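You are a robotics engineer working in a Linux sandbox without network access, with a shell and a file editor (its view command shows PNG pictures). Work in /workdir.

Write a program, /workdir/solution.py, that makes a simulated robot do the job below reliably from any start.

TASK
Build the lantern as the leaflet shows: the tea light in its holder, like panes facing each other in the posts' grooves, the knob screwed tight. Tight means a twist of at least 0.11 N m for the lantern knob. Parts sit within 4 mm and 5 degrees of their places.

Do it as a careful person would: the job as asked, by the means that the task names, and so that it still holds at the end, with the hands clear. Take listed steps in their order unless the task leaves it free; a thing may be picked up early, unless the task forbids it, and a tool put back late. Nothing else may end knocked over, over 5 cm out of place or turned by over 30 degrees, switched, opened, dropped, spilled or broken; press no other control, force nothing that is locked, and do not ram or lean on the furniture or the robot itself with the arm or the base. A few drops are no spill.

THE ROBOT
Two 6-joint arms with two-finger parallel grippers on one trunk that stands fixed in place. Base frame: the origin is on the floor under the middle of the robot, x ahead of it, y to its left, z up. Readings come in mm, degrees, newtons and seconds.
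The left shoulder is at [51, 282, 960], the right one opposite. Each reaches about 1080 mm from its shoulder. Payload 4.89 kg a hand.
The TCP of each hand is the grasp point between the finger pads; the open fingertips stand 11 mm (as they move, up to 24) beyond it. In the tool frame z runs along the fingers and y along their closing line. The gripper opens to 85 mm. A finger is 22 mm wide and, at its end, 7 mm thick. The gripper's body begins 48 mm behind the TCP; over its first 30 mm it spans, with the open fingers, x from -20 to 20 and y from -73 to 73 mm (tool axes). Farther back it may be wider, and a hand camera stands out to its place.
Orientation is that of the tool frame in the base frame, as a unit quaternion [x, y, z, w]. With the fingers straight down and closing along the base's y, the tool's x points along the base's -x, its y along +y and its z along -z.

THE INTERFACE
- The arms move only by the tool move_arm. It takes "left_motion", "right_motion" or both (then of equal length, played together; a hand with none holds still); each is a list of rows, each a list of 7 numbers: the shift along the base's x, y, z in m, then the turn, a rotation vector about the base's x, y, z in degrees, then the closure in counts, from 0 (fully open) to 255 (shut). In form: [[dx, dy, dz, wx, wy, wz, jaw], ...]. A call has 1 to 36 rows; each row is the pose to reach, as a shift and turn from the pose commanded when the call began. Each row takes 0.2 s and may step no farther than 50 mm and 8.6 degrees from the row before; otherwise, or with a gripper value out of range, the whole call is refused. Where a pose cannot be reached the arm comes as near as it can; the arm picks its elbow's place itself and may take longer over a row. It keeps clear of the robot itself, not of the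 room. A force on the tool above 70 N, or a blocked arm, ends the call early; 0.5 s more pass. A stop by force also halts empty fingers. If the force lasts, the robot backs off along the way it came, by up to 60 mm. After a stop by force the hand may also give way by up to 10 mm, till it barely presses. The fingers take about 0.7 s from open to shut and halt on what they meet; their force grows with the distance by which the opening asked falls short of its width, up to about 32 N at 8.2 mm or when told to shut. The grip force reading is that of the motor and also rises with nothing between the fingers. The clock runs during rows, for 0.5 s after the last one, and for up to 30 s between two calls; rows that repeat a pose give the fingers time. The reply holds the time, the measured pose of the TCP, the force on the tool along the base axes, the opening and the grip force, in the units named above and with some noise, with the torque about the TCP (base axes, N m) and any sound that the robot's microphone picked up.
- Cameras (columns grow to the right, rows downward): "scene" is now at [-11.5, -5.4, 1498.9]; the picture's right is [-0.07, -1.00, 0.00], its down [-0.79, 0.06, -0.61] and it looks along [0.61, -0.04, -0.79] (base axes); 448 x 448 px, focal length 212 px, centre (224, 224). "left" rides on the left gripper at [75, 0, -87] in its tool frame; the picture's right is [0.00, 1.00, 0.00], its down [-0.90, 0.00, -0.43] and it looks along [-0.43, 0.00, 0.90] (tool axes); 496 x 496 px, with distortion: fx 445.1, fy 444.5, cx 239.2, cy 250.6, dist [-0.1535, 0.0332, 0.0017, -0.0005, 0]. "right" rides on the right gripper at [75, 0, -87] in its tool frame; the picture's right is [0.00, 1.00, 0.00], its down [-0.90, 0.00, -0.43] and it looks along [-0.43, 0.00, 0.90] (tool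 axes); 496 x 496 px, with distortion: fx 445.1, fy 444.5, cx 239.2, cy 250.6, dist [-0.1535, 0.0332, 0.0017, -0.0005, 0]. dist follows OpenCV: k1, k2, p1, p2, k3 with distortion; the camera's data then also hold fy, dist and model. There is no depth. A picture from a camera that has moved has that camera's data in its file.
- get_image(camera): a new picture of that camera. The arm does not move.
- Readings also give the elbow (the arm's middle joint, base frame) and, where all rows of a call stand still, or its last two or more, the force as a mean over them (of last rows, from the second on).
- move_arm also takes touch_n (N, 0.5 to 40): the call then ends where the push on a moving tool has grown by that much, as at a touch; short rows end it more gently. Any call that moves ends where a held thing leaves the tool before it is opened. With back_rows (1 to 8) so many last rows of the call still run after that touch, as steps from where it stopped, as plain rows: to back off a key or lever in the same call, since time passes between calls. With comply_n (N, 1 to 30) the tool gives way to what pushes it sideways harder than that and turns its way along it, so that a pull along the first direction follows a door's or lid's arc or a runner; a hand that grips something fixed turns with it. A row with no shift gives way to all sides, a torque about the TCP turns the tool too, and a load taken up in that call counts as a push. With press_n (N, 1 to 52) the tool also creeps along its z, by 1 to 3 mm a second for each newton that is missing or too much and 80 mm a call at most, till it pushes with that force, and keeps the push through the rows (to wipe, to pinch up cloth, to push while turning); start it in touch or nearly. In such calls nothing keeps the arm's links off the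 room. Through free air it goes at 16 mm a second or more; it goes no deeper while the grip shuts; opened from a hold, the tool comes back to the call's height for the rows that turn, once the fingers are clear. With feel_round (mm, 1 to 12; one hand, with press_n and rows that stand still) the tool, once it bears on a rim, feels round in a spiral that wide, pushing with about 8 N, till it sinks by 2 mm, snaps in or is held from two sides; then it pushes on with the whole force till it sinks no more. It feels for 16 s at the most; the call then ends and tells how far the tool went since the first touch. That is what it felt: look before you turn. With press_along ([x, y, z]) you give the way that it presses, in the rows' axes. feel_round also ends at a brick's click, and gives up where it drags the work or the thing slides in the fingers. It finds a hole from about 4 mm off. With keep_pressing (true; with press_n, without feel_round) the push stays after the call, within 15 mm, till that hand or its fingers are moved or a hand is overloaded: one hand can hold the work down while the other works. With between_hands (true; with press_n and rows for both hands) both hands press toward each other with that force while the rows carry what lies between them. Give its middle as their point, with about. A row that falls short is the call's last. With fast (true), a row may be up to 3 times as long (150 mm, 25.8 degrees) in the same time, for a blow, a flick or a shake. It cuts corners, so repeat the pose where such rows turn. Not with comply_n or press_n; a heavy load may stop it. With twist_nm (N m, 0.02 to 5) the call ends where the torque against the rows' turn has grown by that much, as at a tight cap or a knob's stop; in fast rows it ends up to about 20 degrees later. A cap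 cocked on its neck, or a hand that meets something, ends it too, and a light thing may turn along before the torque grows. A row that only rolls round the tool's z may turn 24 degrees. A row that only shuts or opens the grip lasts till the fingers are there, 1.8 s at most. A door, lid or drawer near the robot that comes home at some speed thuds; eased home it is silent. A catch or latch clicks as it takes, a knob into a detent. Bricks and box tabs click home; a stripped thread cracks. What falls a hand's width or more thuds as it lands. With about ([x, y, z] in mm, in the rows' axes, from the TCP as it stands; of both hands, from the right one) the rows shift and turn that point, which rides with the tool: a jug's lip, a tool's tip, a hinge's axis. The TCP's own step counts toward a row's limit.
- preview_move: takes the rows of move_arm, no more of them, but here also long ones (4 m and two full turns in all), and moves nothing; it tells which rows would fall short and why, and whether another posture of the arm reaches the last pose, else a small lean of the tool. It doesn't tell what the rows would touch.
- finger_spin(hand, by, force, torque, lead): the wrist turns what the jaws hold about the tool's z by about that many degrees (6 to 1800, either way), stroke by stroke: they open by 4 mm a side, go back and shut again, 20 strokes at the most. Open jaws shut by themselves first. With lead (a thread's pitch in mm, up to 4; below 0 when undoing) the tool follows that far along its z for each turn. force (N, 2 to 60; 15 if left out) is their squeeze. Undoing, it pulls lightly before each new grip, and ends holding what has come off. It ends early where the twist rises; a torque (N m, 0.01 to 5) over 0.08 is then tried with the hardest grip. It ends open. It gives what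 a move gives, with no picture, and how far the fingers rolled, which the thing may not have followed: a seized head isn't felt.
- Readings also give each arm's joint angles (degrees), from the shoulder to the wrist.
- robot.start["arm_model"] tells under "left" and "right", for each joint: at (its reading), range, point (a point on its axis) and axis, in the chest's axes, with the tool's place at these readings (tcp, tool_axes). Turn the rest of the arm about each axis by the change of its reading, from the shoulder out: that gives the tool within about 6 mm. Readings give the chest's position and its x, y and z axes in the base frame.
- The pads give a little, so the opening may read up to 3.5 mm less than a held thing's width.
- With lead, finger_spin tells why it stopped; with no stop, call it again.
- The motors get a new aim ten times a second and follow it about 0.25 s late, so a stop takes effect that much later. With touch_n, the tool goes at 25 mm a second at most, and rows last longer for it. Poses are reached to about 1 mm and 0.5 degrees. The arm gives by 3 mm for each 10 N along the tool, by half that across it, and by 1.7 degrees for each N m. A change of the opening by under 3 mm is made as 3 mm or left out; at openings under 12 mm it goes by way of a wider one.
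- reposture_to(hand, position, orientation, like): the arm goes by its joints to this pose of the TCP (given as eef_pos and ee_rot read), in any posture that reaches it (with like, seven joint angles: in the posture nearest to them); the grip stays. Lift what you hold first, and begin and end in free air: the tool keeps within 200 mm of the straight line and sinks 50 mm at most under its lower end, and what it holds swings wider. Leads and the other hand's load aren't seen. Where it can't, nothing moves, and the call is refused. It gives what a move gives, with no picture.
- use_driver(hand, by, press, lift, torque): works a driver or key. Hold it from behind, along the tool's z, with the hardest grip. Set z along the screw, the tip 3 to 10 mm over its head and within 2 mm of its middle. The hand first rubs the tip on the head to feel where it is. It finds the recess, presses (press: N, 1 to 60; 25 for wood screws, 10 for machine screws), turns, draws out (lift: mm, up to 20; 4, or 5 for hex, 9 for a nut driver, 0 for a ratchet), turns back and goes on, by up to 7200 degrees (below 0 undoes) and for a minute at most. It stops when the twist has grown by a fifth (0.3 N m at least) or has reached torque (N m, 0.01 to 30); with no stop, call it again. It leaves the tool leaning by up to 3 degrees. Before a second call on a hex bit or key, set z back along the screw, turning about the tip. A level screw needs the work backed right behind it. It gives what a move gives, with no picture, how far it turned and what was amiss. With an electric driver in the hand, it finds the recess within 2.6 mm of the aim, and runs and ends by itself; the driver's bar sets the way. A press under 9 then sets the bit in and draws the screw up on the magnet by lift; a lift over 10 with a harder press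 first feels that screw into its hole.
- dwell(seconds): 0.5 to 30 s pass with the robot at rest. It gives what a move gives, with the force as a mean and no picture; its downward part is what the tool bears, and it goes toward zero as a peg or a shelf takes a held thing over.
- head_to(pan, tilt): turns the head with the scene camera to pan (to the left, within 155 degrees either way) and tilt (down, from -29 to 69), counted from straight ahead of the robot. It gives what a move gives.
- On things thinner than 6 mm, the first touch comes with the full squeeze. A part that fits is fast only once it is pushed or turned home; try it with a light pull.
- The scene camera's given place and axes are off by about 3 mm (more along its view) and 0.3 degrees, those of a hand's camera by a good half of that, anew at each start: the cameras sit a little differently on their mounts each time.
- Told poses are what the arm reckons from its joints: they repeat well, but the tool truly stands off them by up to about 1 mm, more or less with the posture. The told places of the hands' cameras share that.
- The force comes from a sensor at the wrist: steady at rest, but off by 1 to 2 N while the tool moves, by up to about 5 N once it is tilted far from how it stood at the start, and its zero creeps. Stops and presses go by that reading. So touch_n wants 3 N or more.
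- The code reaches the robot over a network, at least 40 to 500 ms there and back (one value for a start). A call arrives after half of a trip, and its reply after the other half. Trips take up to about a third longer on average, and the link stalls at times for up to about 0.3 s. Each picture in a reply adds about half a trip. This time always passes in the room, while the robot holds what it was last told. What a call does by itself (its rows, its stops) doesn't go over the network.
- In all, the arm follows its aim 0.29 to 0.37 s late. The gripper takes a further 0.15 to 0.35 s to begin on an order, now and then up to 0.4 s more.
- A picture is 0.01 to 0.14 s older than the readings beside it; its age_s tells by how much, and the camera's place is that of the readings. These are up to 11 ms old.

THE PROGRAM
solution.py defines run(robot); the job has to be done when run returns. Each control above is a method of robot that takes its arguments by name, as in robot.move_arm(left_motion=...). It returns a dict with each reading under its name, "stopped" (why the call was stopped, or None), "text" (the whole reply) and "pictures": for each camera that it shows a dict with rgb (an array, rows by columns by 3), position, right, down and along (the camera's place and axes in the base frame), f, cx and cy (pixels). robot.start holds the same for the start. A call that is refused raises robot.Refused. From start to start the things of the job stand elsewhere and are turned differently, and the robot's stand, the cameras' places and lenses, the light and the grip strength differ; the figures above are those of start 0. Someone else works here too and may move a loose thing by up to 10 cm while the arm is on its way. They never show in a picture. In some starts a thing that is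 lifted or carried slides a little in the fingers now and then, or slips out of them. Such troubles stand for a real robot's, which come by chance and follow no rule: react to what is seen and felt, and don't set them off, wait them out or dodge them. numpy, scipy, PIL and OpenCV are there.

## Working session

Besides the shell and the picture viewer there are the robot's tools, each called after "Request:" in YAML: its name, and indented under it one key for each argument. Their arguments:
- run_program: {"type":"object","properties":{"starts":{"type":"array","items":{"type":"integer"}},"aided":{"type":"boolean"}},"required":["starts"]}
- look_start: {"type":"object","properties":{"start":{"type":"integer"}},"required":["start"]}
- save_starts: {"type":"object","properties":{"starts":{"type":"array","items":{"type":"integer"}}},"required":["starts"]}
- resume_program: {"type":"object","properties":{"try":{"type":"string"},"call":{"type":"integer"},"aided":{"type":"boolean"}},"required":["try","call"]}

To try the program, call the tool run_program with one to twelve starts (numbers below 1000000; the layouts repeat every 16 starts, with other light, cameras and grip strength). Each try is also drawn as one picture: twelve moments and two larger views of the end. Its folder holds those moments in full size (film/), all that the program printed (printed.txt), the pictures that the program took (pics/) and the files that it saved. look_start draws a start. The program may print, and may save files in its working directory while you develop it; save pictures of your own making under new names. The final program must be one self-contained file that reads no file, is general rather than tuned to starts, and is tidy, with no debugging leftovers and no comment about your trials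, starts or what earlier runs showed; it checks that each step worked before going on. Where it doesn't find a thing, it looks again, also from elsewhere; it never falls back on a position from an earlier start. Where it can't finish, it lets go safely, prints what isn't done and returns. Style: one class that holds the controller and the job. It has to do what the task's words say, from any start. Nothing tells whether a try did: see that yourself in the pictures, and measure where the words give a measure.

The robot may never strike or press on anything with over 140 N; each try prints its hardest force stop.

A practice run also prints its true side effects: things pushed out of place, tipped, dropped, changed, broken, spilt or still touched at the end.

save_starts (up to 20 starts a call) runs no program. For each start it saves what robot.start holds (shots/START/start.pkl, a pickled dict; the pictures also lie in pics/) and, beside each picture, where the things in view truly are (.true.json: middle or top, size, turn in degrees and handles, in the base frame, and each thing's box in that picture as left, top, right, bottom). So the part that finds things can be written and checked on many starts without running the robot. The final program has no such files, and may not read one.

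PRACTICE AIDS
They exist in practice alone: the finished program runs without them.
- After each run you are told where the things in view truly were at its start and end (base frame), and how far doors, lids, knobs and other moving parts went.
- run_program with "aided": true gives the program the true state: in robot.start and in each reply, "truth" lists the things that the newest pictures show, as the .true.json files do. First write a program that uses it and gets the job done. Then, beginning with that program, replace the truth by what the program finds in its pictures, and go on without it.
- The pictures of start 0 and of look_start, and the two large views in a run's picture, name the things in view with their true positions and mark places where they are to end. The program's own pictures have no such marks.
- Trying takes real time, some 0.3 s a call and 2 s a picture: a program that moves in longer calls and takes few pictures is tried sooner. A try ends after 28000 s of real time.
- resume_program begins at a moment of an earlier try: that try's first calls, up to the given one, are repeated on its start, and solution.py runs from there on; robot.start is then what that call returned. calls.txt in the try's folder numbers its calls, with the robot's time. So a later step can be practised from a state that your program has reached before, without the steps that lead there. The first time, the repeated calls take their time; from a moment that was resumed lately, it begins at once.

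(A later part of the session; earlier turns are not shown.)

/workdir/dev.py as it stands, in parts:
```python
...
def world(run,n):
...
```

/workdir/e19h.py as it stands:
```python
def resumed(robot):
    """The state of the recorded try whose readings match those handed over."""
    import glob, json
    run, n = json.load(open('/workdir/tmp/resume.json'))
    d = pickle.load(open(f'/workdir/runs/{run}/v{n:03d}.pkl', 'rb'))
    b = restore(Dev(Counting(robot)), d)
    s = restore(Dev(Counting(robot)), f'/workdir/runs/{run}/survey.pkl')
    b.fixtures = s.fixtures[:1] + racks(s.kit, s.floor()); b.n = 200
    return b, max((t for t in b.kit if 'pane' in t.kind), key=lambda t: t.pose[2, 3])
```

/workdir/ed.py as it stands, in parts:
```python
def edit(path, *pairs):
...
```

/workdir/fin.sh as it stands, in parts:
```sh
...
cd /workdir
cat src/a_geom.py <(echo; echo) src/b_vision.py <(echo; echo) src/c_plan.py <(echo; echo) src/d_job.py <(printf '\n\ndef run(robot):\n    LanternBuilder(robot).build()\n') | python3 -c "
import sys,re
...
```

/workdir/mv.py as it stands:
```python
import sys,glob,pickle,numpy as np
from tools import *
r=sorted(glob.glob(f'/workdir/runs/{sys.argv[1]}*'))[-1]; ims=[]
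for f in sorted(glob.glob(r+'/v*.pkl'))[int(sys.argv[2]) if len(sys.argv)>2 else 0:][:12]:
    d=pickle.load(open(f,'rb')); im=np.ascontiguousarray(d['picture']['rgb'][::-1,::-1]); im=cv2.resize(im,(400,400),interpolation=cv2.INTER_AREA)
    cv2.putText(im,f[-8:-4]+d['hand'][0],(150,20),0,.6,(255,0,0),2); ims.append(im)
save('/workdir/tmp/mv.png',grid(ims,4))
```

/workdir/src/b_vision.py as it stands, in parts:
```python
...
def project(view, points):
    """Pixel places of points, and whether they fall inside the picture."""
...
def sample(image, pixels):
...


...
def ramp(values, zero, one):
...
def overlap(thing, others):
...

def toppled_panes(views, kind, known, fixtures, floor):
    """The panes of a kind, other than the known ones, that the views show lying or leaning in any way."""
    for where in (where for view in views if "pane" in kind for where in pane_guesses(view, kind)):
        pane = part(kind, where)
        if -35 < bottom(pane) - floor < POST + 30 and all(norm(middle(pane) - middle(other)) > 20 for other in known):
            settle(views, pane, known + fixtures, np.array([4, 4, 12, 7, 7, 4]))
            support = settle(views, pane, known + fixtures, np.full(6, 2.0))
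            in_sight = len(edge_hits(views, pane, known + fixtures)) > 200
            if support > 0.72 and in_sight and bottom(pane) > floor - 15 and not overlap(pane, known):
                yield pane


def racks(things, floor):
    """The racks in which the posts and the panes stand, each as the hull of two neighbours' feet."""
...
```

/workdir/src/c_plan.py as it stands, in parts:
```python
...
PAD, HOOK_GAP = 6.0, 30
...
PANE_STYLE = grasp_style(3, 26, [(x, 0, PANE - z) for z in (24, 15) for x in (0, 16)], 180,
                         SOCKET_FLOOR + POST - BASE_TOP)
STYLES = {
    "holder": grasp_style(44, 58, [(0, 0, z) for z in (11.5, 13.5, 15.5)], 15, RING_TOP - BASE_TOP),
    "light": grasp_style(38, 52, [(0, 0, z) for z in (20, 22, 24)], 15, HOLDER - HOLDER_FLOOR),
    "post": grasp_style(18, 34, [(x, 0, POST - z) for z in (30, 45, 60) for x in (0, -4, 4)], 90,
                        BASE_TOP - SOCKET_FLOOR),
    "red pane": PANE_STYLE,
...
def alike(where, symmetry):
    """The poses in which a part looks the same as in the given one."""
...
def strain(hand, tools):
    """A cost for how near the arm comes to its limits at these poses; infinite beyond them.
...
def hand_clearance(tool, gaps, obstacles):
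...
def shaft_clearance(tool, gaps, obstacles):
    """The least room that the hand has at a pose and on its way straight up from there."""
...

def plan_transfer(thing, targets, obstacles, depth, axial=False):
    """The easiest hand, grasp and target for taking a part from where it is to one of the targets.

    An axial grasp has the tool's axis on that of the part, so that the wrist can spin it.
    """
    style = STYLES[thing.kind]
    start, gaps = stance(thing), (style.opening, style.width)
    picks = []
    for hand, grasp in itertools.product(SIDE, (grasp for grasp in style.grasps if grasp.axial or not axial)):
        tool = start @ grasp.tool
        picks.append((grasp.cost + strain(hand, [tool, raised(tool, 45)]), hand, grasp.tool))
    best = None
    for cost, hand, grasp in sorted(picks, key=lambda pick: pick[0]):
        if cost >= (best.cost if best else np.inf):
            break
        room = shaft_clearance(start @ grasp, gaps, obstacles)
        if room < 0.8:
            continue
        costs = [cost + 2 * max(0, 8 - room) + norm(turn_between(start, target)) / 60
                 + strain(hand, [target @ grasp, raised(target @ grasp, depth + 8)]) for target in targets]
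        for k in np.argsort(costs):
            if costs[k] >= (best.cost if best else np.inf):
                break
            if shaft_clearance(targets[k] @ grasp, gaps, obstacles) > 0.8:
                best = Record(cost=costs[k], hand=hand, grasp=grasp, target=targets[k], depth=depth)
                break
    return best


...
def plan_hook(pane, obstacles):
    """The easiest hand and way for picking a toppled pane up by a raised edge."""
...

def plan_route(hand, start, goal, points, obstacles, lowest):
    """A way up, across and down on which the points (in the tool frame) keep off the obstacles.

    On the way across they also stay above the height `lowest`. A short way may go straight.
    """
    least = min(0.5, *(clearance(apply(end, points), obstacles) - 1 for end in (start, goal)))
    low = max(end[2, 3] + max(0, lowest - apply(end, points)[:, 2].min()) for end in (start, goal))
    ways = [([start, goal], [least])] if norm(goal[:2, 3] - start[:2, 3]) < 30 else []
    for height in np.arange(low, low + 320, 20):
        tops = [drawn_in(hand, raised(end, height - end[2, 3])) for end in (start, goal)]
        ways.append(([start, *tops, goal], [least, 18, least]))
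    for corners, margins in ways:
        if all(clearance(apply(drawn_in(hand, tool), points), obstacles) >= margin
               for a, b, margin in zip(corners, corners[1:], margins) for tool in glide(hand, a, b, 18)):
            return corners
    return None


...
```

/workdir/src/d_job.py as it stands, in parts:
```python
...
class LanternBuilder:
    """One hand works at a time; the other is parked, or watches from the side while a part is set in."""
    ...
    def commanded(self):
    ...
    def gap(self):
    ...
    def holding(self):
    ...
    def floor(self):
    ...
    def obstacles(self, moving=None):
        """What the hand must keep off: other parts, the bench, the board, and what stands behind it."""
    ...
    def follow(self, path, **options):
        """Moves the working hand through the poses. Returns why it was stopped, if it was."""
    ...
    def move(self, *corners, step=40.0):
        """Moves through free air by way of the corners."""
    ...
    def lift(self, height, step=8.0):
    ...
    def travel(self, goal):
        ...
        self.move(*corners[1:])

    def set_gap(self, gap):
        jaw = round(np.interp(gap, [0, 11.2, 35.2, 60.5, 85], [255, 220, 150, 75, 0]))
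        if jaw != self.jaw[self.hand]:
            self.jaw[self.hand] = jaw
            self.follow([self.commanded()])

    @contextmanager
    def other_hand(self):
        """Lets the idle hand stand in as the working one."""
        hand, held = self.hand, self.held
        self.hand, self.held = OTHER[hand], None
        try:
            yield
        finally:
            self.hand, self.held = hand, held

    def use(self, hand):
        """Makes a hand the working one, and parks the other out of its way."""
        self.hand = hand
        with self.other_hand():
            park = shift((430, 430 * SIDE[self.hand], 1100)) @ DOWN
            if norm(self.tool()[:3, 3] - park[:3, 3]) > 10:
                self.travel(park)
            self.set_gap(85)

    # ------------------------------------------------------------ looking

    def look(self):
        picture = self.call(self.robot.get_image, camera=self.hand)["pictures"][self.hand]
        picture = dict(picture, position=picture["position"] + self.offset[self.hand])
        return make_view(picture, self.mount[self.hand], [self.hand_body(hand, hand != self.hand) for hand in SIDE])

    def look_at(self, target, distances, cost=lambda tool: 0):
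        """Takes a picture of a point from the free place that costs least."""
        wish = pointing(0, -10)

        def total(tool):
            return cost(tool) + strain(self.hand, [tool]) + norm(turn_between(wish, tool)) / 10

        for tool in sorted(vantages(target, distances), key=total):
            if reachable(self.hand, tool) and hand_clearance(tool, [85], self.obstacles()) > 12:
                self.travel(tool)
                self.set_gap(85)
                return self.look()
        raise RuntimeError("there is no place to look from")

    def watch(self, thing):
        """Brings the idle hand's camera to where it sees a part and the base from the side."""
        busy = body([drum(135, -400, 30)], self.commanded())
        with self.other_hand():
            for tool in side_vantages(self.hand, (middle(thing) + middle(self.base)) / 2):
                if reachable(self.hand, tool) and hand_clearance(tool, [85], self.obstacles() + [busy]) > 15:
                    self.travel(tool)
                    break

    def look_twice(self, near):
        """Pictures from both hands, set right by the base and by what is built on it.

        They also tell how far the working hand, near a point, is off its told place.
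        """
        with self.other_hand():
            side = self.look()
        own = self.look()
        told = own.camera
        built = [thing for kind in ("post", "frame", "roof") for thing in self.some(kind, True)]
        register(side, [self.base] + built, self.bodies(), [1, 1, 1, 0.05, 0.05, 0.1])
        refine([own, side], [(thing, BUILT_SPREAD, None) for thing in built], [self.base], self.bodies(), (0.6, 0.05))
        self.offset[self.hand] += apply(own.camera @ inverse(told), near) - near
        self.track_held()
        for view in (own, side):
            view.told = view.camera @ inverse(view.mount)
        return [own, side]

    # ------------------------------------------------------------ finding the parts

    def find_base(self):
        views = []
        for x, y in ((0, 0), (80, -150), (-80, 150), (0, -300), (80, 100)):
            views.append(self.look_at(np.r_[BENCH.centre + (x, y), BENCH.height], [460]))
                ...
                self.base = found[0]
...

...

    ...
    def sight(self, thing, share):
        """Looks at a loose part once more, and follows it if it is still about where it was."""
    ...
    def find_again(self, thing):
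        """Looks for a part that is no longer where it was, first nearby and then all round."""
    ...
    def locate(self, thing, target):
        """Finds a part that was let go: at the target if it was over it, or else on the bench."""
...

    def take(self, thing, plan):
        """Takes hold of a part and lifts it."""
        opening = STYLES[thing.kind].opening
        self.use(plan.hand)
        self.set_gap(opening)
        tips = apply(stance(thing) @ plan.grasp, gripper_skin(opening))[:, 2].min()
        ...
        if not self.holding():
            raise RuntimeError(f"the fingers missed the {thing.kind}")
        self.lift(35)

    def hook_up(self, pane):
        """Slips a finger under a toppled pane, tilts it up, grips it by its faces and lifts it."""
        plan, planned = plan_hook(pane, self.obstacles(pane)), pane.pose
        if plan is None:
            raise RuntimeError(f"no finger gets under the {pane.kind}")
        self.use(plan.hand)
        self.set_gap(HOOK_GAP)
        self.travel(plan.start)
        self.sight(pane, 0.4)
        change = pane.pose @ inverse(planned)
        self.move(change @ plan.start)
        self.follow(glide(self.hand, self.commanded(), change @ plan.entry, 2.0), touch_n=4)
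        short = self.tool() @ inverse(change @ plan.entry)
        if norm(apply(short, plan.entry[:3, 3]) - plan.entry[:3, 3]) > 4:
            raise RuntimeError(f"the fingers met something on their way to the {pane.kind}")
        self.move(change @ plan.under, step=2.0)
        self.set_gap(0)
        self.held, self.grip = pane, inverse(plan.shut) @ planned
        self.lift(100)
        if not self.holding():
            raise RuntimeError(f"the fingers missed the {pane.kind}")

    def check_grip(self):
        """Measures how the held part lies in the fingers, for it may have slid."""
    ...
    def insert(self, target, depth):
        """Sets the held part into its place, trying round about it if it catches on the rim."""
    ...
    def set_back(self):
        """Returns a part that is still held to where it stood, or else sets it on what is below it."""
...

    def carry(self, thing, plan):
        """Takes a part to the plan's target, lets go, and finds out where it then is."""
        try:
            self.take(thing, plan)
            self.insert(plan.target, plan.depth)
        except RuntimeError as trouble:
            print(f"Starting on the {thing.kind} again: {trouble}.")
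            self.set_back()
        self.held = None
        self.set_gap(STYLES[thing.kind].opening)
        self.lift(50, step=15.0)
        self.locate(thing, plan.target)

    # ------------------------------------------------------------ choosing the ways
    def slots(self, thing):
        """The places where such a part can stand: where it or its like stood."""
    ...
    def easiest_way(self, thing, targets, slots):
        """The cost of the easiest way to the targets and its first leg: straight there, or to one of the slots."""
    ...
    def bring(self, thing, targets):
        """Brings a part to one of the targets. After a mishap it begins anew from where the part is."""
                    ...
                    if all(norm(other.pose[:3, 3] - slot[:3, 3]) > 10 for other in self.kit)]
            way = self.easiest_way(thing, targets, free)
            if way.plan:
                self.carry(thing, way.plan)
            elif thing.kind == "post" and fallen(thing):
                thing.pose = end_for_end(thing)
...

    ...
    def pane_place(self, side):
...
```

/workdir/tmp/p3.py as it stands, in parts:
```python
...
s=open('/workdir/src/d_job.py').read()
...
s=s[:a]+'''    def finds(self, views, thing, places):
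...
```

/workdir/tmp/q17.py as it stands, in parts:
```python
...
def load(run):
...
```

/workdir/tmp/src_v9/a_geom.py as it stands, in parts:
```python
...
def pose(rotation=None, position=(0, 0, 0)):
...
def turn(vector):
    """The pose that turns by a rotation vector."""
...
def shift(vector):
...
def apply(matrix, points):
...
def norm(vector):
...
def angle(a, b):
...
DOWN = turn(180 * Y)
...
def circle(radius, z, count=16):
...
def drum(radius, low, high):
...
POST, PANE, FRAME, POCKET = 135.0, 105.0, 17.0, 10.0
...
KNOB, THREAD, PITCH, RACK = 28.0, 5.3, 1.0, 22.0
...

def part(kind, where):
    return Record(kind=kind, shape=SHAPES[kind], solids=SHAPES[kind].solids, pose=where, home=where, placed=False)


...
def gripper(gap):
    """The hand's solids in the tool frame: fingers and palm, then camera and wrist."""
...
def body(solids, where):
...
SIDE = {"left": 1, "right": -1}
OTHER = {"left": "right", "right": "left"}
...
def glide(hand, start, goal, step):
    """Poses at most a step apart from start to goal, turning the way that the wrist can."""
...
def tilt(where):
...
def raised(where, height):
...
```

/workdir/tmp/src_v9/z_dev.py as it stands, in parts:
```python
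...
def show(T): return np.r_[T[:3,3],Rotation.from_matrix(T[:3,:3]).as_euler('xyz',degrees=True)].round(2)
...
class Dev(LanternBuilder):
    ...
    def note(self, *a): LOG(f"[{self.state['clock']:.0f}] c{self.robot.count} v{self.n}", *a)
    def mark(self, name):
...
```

```bash
cd /workdir && python3 - <<'PY'
from ed import edit
edit('a_geom.py',
('''def part(kind, where):
''','''LEAVES = {"red pane": [(21, 67), (15, 46), (-15, 38), (21, 17)],
          "blue pane": [(-11, 90), (15, 90), (-27, 68), (-3, 16), (27, 19)]}


def part(kind, where):
'''))
edit('b_vision.py',
('''def toppled_panes(''','''def leafiness(views, kind, where):
    """How green the pictures are where a pane in this pose would show the leaves of its print."""
    total = 0.0
    for view in views:
        side = -np.sign(apply(inverse(where), view.camera[:3, 3])[1])
        spots = [(side * (x + dx), -1.5 * side, z + dz) for x, z in LEAVES[kind] for dx, dz, _ in circle(3, 0, 8)]
        pixels, inside = project(view, apply(where, [spots]))
        red, green, blue = np.log(sample(view.image, pixels)[0].T + 4)
        total += np.sum(inside * ramp(green - np.maximum(red, blue), 0.05, 0.2))
    return total


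def toppled_panes('''),
('''not overlap(pane, known):
                yield pane
''','''not overlap(pane, known):
                inverted = pane.pose @ shift(PANE * Z) @ turn(180 * Y)
                yield part(kind, max(pane.pose, inverted, key=lambda option: leafiness(views, kind, option)))
'''))
edit('c_plan.py',
('''def plan_transfer(thing, targets, obstacles, depth, axial=False):
    """The easiest hand, grasp and target for taking a part from where it is to one of the targets.

    An axial grasp has the tool's axis on that of the part, so that the wrist can spin it.
    """
''','''def plan_transfer(thing, targets, obstacles, depth, axial=False, hands=tuple(SIDE), holders=()):
    """The easiest hand, grasp and target for taking a part from where it is to one of the targets.

    An axial grasp has the tool's axis on that of the part, so that the wrist can spin it.
    The holders are in the way at the start only.
    """
'''),
('itertools.product(SIDE, (grasp for','itertools.product(hands, (grasp for'),
('room = shaft_clearance(start @ grasp, gaps, obstacles)','room = shaft_clearance(start @ grasp, gaps, [*obstacles, *holders])'),
('''def plan_route(hand,''','''def plan_setting(hand, grip, places, obstacles):
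    """The easiest of the places (targets, depth) into which a hand can set a pane just as it holds it."""
    plans = []
    for target, depth in ((target, depth) for targets, depth in places for target in targets):
        tool = target @ inverse(grip)
        cost = strain(hand, [tool, raised(tool, depth + 8)]) + tilt(tool @ DOWN)
        if cost < 110 and shaft_clearance(tool, (PANE_STYLE.opening, PANE_STYLE.width), obstacles) > 3:
            plans.append(Record(cost=cost, hand=hand, target=target, depth=depth))
    return min(plans, key=lambda plan: plan.cost, default=None)


def plan_handover(kind, hand, grip, spot, places, obstacles):
    """How to hold a pane up at a spot so that the other hand can take it by its top to one of the places."""
    offers = []
    for yaw, spin in itertools.product((90, -90, 60, -120, 120, -60), range(-90, 91, 30)):
        where = shift(spot) @ turn(yaw * Z) @ turn(spin * Y) @ shift(-PANE / 2 * Z)
        tool = where @ inverse(grip)
        giver = body(gripper(PANE_STYLE.opening).solids + [drum(75, -330, -130)], tool)
        cost = strain(hand, [tool, tool @ shift(-60 * Z)]) + abs(tilt(tool @ DOWN) - 55) / 3
        if cost < 110 and hand_clearance(tool, [PANE_STYLE.opening], obstacles) > 15:
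            for targets, depth in places:
                plan = plan_transfer(part(kind, where), targets, obstacles, depth, hands=[OTHER[hand]], holders=[giver])
                if plan:
                    offers.append(Record(cost=cost + plan.cost, tool=tool, plan=plan))
                    break
    return min(offers, key=lambda offer: offer.cost, default=None)


def plan_route(hand,'''))
edit('d_job.py',
('''    def take(self, thing, plan):
        """Takes hold of a part and lifts it."""
        opening = STYLES[thing.kind].opening
        self.use(plan.hand)
''','''    def grasp(self, thing, plan):
        """Comes down on a part from above and shuts the fingers on it."""
        opening = STYLES[thing.kind].opening
'''),
('''            raise RuntimeError(f"the fingers missed the {thing.kind}")
        self.lift(35)
''','''            raise RuntimeError(f"the fingers missed the {thing.kind}")

    def take(self, thing, plan):
        self.use(plan.hand)
        self.grasp(thing, plan)
        self.lift(35)
'''),
('''    def hook_up(self, pane):
        """Slips a finger under a toppled pane, tilts it up, grips it by its faces and lifts it."""
        plan, planned = plan_hook(pane, self.obstacles(pane)), pane.pose
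        if plan is None:
            raise RuntimeError(f"no finger gets under the {pane.kind}")
        self.use(plan.hand)
        self.set_gap(HOOK_GAP)
        self.travel(plan.start)
        self.sight(pane, 0.4)
        change = pane.pose @ inverse(planned)
        self.move(change @ plan.start)
        self.follow(glide(self.hand, self.commanded(), change @ plan.entry, 2.0), touch_n=4)
        short = self.tool() @ inverse(change @ plan.entry)
        if norm(apply(short, plan.entry[:3, 3]) - plan.entry[:3, 3]) > 4:
            raise RuntimeError(f"the fingers met something on their way to the {pane.kind}")
        self.move(change @ plan.under, step=2.0)
        self.set_gap(0)
        self.held, self.grip = pane, inverse(plan.shut) @ planned
        self.lift(100)
        if not self.holding():
            raise RuntimeError(f"the fingers missed the {pane.kind}")

''',''),
('''    def carry(self, thing, plan):
        """Takes a part to the plan's target, lets go, and finds out where it then is."""
        try:
            self.take(thing, plan)
            self.insert(plan.target, plan.depth)
        except RuntimeError as trouble:
            print(f"Starting on the {thing.kind} again: {trouble}.")
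            self.set_back()
        self.held = None
        self.set_gap(STYLES[thing.kind].opening)
        self.lift(50, step=15.0)
        self.locate(thing, plan.target)
''','''    @contextmanager
    def handling(self, thing):
        """Ends with the hand open above the part; after a mishap the part is first set down."""
        try:
            yield
        except RuntimeError as trouble:
            print(f"Starting on the {thing.kind} again: {trouble}.")
            self.set_back()
        self.held = None
        self.set_gap(STYLES[thing.kind].opening)
        self.lift(50, step=15.0)

    def carry(self, thing, plan):
        """Takes a part to the plan's target, lets go, and finds out where it then is."""
        with self.handling(thing):
            self.take(thing, plan)
            self.insert(plan.target, plan.depth)
        self.locate(thing, plan.target)

    # ------------------------------------------------------------ picking up a toppled pane

    def hook_up(self, pane, plan):
        """Slips a finger under a pane's raised edge, shuts the fingers on its faces and lifts it."""
        planned = pane.pose
        self.use(plan.hand)
        self.set_gap(HOOK_GAP)
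        self.travel(plan.start)
        self.sight(pane, 0.4)
        start, entry, under = (pane.pose @ inverse(planned) @ tool for tool in (plan.start, plan.entry, plan.under))
        self.move(start)
        self.follow(glide(self.hand, start, entry, 2.0), touch_n=4)
        if norm(self.tool()[:3, 3] - entry[:3, 3]) > 4:
            raise RuntimeError(f"the fingers met something on their way to the {pane.kind}")
        self.move(under, step=2.0)
        self.set_gap(0)
        self.move(raised(under, 100), step=6.0)
        self.held, self.grip = pane, inverse(plan.shut) @ planned
        if not self.holding():
            raise RuntimeError(f"the fingers missed the {pane.kind}")

    def hand_over(self, offer):
        """Holds the pane out to the other hand, which takes it and becomes the working one."""
        pane, giver = self.held, self.hand
        self.travel(offer.tool)
        self.watch(pane)
        self.check_grip()
        grip, self.hand, self.held = self.grip, OTHER[giver], None
        try:
            self.grasp(pane, offer.plan)
        except RuntimeError:
            self.held = None
            self.set_gap(PANE_STYLE.opening)
            self.lift(80, step=15.0)
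            self.hand, self.held, self.grip = giver, pane, grip
            raise
        with self.other_hand():
            self.set_gap(PANE_STYLE.opening)
            self.move(self.commanded() @ shift(-60 * Z), step=15.0)

    def rescue(self, pane, targets, slots):
        """Picks a toppled pane up and stands it at one of the targets, or else in one of the slots."""
        plan, target = plan_hook(pane, self.obstacles(pane)), pane.home
        if plan is None:
            raise RuntimeError(f"no finger gets under the {pane.kind}")
        places = [(targets, PANE_STYLE.depth), ([where for slot in slots for where in alike(slot, 180)], RACK)]
        with self.handling(pane):
            self.hook_up(pane, plan)
            plan = plan_setting(self.hand, self.grip, places, self.obstacles(pane))
            if plan is None:
                spot = np.minimum(self.base.pose[:3, 3] + (-40, 170, 250), (700, 150, np.inf))
                offer = plan_handover(pane.kind, self.hand, self.grip, spot, places, self.obstacles(pane))
                if offer is None:
                    raise RuntimeError(f"the {pane.kind} cannot be handed over")
                self.hand_over(offer)
                plan = offer.plan
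            target = plan.target
            self.insert(target, plan.depth)
        self.locate(pane, target)
'''),
('''            way = self.easiest_way(thing, targets, free)
            if way.plan:
                self.carry(thing, way.plan)
''','''            toppled = "pane" in thing.kind and tilt(thing.pose) > 16
            plan = None if toppled else self.easiest_way(thing, targets, free).plan
            if plan:
                self.carry(thing, plan)
            elif "pane" in thing.kind:
                self.rescue(thing, targets, free)
'''))
PY
cat > tmp/q55.py <<'PY'
from dev import *
cases=pickle.load(open('tmp/cases.pkl','rb'))
for (run,n),(kind,where) in cases.items():
    b=world(run,n); s=world(run,'survey'); b.fixtures=s.fixtures[:1]+racks(s.kit,s.floor())
    lost=max((t for t in b.kit if t.kind==kind),key=lambda t:t.pose[2,3]); lost.pose=where
    vs=[world(run,k).view for k in range(n,n+3)]
    inv=where@shift(PANE*Z)@turn(180*Y)
    print(run,n,kind,'leaf',round(leafiness(vs,kind,where),1),round(leafiness(vs,kind,inv),1))
    for w in (where,inv):
        lost.pose=w; p=plan_hook(lost,b.obstacles(lost))
        if not p: break
        grip=inverse(p.shut)@w; t0=time.time()
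        free=[sl for sl in [t.home for t in s.kit if 'pane' in t.kind] if all(norm(o.pose[:3,3]-sl[:3,3])>10 for o in b.kit)]
        places=[(b.pane_place(1),PANE_STYLE.depth),([x for sl in free for x in alike(sl,180)],RACK)]
        d=plan_setting(p.hand,grip,places,b.obstacles(lost))
        spot=np.minimum(b.base.pose[:3,3]+(-40,170,250),(700,150,np.inf))
        o=None if d else plan_handover(kind,p.hand,grip,spot,places,b.obstacles(lost))
        print('   ',p.hand,(inverse(grip)@shift(24*Z))[:3,3].round(),'direct',d and (round(d.cost),d.depth),'offer',o and (round(o.cost),o.tool[:3,2].round(2),(o.tool@grip@o.plan.grasp)[:3,2].round(2),o.plan.depth),round(time.time()-t0,1))
PY
./r.sh tmp/q55.py
```

```text
029_start16 89 blue pane leaf 12.5 8.4
    left [ 0. -0. 89.] direct (3, 22.0) offer None 0.1
    left [ 0.  0. 16.] direct None offer (23, array([ 0., -1.,  0.]), array([ 0.,  1., -0.]), 117.0) 0.4
029_start16 104 red pane leaf 4.6 27.5
029_start16 111 red pane leaf 36.8 5.4
    right [33. -0. 52.] direct None offer (35, array([-0.  ,  0.87, -0.5 ]), array([ 0.  , -0.72, -0.69]), 117.0) 10.4
    right [-33.  -0.  52.] direct None offer (34, array([ 0.43,  0.75, -0.5 ]), array([-0.12, -0.21, -0.97]), 117.0) 12.2
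029_start17 91 blue pane leaf 50.3 0.1
    right [ 0. -0. 89.] direct (74, 117.0) offer None 0.0
    right [-0.  0. 16.] direct None offer (44, array([-0.,  1.,  0.]), array([ 0.  , -0.96, -0.28]), 22.0) 5.6
029_start17 105 blue pane leaf 30.3 0.4
    right [-0. -0. 89.] direct (74, 117.0) offer None 0.0
    right [ 0. -0. 16.] direct None offer (28, array([-0.,  1.,  0.]), array([ 0., -1., -0.]), 22.0) 5.0
029_start18 101 red pane leaf 38.6 4.5
029_start18 108 red pane leaf 27.5 3.5
029_start20 89 blue pane leaf 0.0 40.6
    right [-29.   0.  53.] direct None offer (10, array([-0.43,  0.75, -0.5 ]), array([ 0.25, -0.43, -0.87]), 117.0) 1.2
    right [29.  0. 53.] direct None offer (9, array([ 0.43,  0.75, -0.5 ]), array([-0.25, -0.43, -0.87]), 117.0) 0.8
029_start20 98 red pane leaf 6.4 2.8
    left [-0.  0. 89.] direct (3, 22.0) offer None 0.1
    left [ 0.  0. 16.] direct None offer (23, array([ 0., -1.,  0.]), array([-0.,  1., -0.]), 117.0) 0.4
029_start20 105 red pane leaf 24.5 3.7
    right [-29.  -0.  52.] direct None offer (10, array([-0.43,  0.75, -0.5 ]), array([ 0.25, -0.43, -0.87]), 117.0) 1.2
    right [29.  0. 53.] direct None offer (9, array([ 0.43,  0.75, -0.5 ]), array([-0.25, -0.43, -0.87]), 117.0) 0.8
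029_start20 110 blue pane leaf 76.5 0.0
    left [36. -0. 76.] direct (90, 22.0) offer None 0.1
    left [-36.   0.  28.] direct None offer (11, array([-0.43, -0.75, -0.5 ]), array([ 0.25,  0.43, -0.87]), 117.0) 6.1
029_start25 89 red pane leaf 0.6 0.1
    right [36. -0. 89.] direct None offer (59, array([ 0.43,  0.75, -0.5 ]), array([ 0.1 ,  0.18, -0.98]), 22.0) 21.4
    right [-36.  -0.  16.] direct None offer (50, array([ 0.5 ,  0.87, -0.  ]), array([-0.5 , -0.87, -0.  ]), 117.0) 0.3
029_start25 102 blue pane leaf 0.2 83.6
```

```bash
cd /workdir && sed -i 's/        self.held, self.grip = pane, inverse(plan.shut) @ planned/&\n        self.track_held()/' src/d_job.py && cat >> src/z_dev.py <<'PY'
def _hook_up(self, pane, plan):
    self.mark(f'hook{self.robot.count:03d}'); self.target = pane.home
    self.note('HOOK', pane.kind, plan.hand, round(plan.cost), 'dir', plan.entry[:3, 2], 'at', (inverse(pane.pose) @ plan.shut @ shift(24 * Z))[:3, 3], 'slant', round(90 - angle(plan.entry[:3, 2], pane.pose[:3, 1])))
    try: LanternBuilder.hook_up(self, pane, plan)
    finally: self.note('hooked gap', self.gap(), self.state[self.hand + '_ft_force'])
Dev.hook_up = _hook_up
def _hand_over(self, offer):
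    self.mark(f'offer{self.robot.count:03d}'); self.note('OFFER', round(offer.cost), show(offer.tool), offer.plan.depth)
    try: LanternBuilder.hand_over(self, offer)
    finally: self.note('handed', self.hand, self.gap(), self.state[self.hand + '_ft_force'])
Dev.hand_over = _hand_over
PY
cat e19h.py > e21.py; cat >> e21.py <<'PY'
def run(robot):
    b, pane = resumed(robot)
    b.find_again(pane)
    try: b.bring(pane, b.pane_place(2)); print('DONE')
    except RuntimeError as e: print('FAILED', e)
    b.use(b.hand); b.mark('end')
PY
./mk.sh e21.py
```

```text
(no output)
```

Request:
resume_program:
  try: "029_start16"
  call: 304

```text
start 16: the program ran to its end; ended at 698 s after 53 calls; force stops 0; side effects: none; picture: runs/044_start16/film.png
truly, at the start (base frame, mm): tea light holder middle [766.0, 12.0, 776.0], turned -65.0 degrees; battery tea light middle [745.0, -235.0, 790.0], turned -90.0 degrees; lantern post middle [655.0, 55.0, 836.0], turned 0.0 degrees; lantern post middle [655.0, 110.0, 836.0], turned -90.0 degrees; lantern post middle [655.0, 165.0, 836.0], turned -180.0 degrees; lantern post middle [655.0, 220.0, 836.0], turned -90.0 degrees; berry pane middle [766.0, 235.0, 821.0], turned -90.0 degrees; blue flower pane middle [766.0, 100.0, 821.0], turned -90.0 degrees; berry pane middle [826.0, 100.0, 821.0], turned -90.0 degrees; blue flower pane middle [826.0, 235.0, 821.0], turned -90.0 degrees; lantern top frame middle [657.0, -355.0, 777.0], turned -90.0 degrees; lantern roof middle [906.0, -303.0, 802.0], turned -30.0 degrees; lantern knob middle [851.0, -164.0, 783.0], turned -115.0 degrees; lantern base middle [730.0, -100.0, 783.0], turned -90.0 degrees; lantern work board middle [735.0, -100.0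, 775.0], turned -90.0 degrees
truly, at the end (base frame, mm): tea light holder middle [730.0, -100.0, 800.0], turned -124.0 degrees; battery tea light middle [730.0, -100.0, 817.0], turned -90.0 degrees; lantern post middle [680.0, -150.0, 842.0], turned 0.0 degrees; lantern post middle [780.0, -50.0, 842.0], turned -180.0 degrees; lantern post middle [780.0, -150.0, 842.0], turned 90.0 degrees; lantern post middle [680.0, -50.0, 842.0], turned -90.0 degrees; berry pane middle [730.0, -50.0, 845.0], turned 0.0 degrees; blue flower pane middle [889.0, -89.0, 770.0], turned -28.0 degrees; berry pane middle [611.0, -21.0, 770.0], turned 157.0 degrees; blue flower pane middle [826.0, 235.0, 821.0], turned -90.0 degrees; lantern top frame middle [657.0, -355.0, 777.0], turned -90.0 degrees; lantern roof middle [907.0, -303.0, 802.0], turned -30.0 degrees; lantern knob middle [851.0, -164.0, 783.0], turned -115.0 degrees; lantern base middle [730.0, -100.0, 783.0], turned -90.0 degrees; lantern work board middle [735.0, -100.0, 775.0], turned -90.0 degrees; lantern leaflet middle [1050.0, 24.0, 893.0], turned -91.0 degrees
DONE
```

```bash
cd /workdir && cat runs/044_start16/log.txt | cut -c1-220; python3 mv.py 044 2
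```

```text
[569] c308 v202 FOUND red pane [753.05 165.61 787.69  87.32   0.51 -68.49] moved [  -0.24   29.04 -150.88]
[569] c308 v202 == mark hook308 real 25
[569] c308 v202 HOOK red pane right 45 dir [-0.27  0.59 -0.76] at [33.2 -0.  52.5] slant -50
[599] c313 v203 sight red pane 0.92 [-0.26  0.83  1.13  0.92  0.71 -0.46]
[612] c318 v203 hooked gap 2.9 [-0.3, 1.7, 1.8]
[612] c318 v203 == mark offer318 real 91
[612] c318 v203 OFFER 15 [ 690.09   21.64 1047.58  180.    -60.     90.  ] 117.0
[630] c323 v205 grip 0.96 [ 0.76  0.48 -2.94 -0.08  0.9  -0.16] off [0. 0. 0.] at [-192.81   74.59  206.65    0.45  -29.08  179.62]
[637] c326 v206 sight red pane 0.96 [ 2.12 -1.61  0.26  1.22 -0.62  0.17]
[639] c328 v207 sight red pane 0.99 [ 1.02 -0.05  0.23  0.69 -0.28 -0.16]
[645] c331 v208 sight red pane 0.92 [-3.96  6.48 -1.22 -2.44  2.83  0.22]
[650] c334 v208 handed left 2.9 [-0.3, 0.9, -0.8]
[668] c341 v210 grip 0.93 [-1.93  0.29  1.2  -0.08  0.79 -0.13] off [-0.13 -0.45 -0.18] at [ -0.32  -0.11 143.18   0.31   0.9    0.45]
[671] c344 v212 grip 0.92 [ 0.16 -0.29  0.07 -0.01  0.15 -0.04] off [ 0.15  0.04 -0.22] at [ -1.28  -0.04 128.99   0.32   0.47   0.48]
[689] c350 v212 tap from [ -0.5   -0.04 121.19] to [0.3  0.06 0.09] [0.1, 0.4, -0.7]
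[689] c352 v214 grip 0.89 [ 0.12  0.03  0.45  0.16 -0.38  0.12] off [-0.33  0.23  0.5 ] at [ 0.45  0.07  0.14  0.16 -0.47 -0.1 ]
[694] c356 v216 placed red pane 0.83 [ 1.03  0.35 -0.37  0.1  -0.32 -0.24]
[698] c357 v216 == mark end real 191
```

```bash
cd /workdir && cat fin.sh && ./fin.sh && wc -l solution.py src/*.py && ls tmp/*.py | head -100
```

```text
#!/bin/bash
cd /workdir
cat src/a_geom.py <(echo; echo) src/b_vision.py <(echo; echo) src/c_plan.py <(echo; echo) src/d_job.py <(printf '\n\ndef run(robot):\n    LanternBuilder(robot).build()\n') | python3 -c "
import sys,re
s=sys.stdin.read(); s=re.sub(r'\n{4,}','\n\n\n',s); open('solution.py','w').write(s)"
python3 - <<'PY'
import ast,re
s=open('/workdir/solution.py').read(); t=ast.parse(s)
print('lines',s.count('\n'),'longest',max(map(len,s.splitlines())))
names=set()
for n in ast.walk(t):
    if isinstance(n,(ast.FunctionDef,ast.ClassDef)): names.add(n.name)
    elif isinstance(n,ast.Name) and isinstance(n.ctx,ast.Store): names.add(n.id)
    elif isinstance(n,ast.alias): names.add(n.asname or n.name)
    elif isinstance(n,ast.arg): names.add(n.arg)
print('used once',[n for n in names if len(re.findall(r'\b'+n+r'\b',s))<2])
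PY
python3 -c "import solution"; python3 -m pyflakes solution.py 2>/dev/null
lines 1732 longest 121
used once ['run', '__init__']
```

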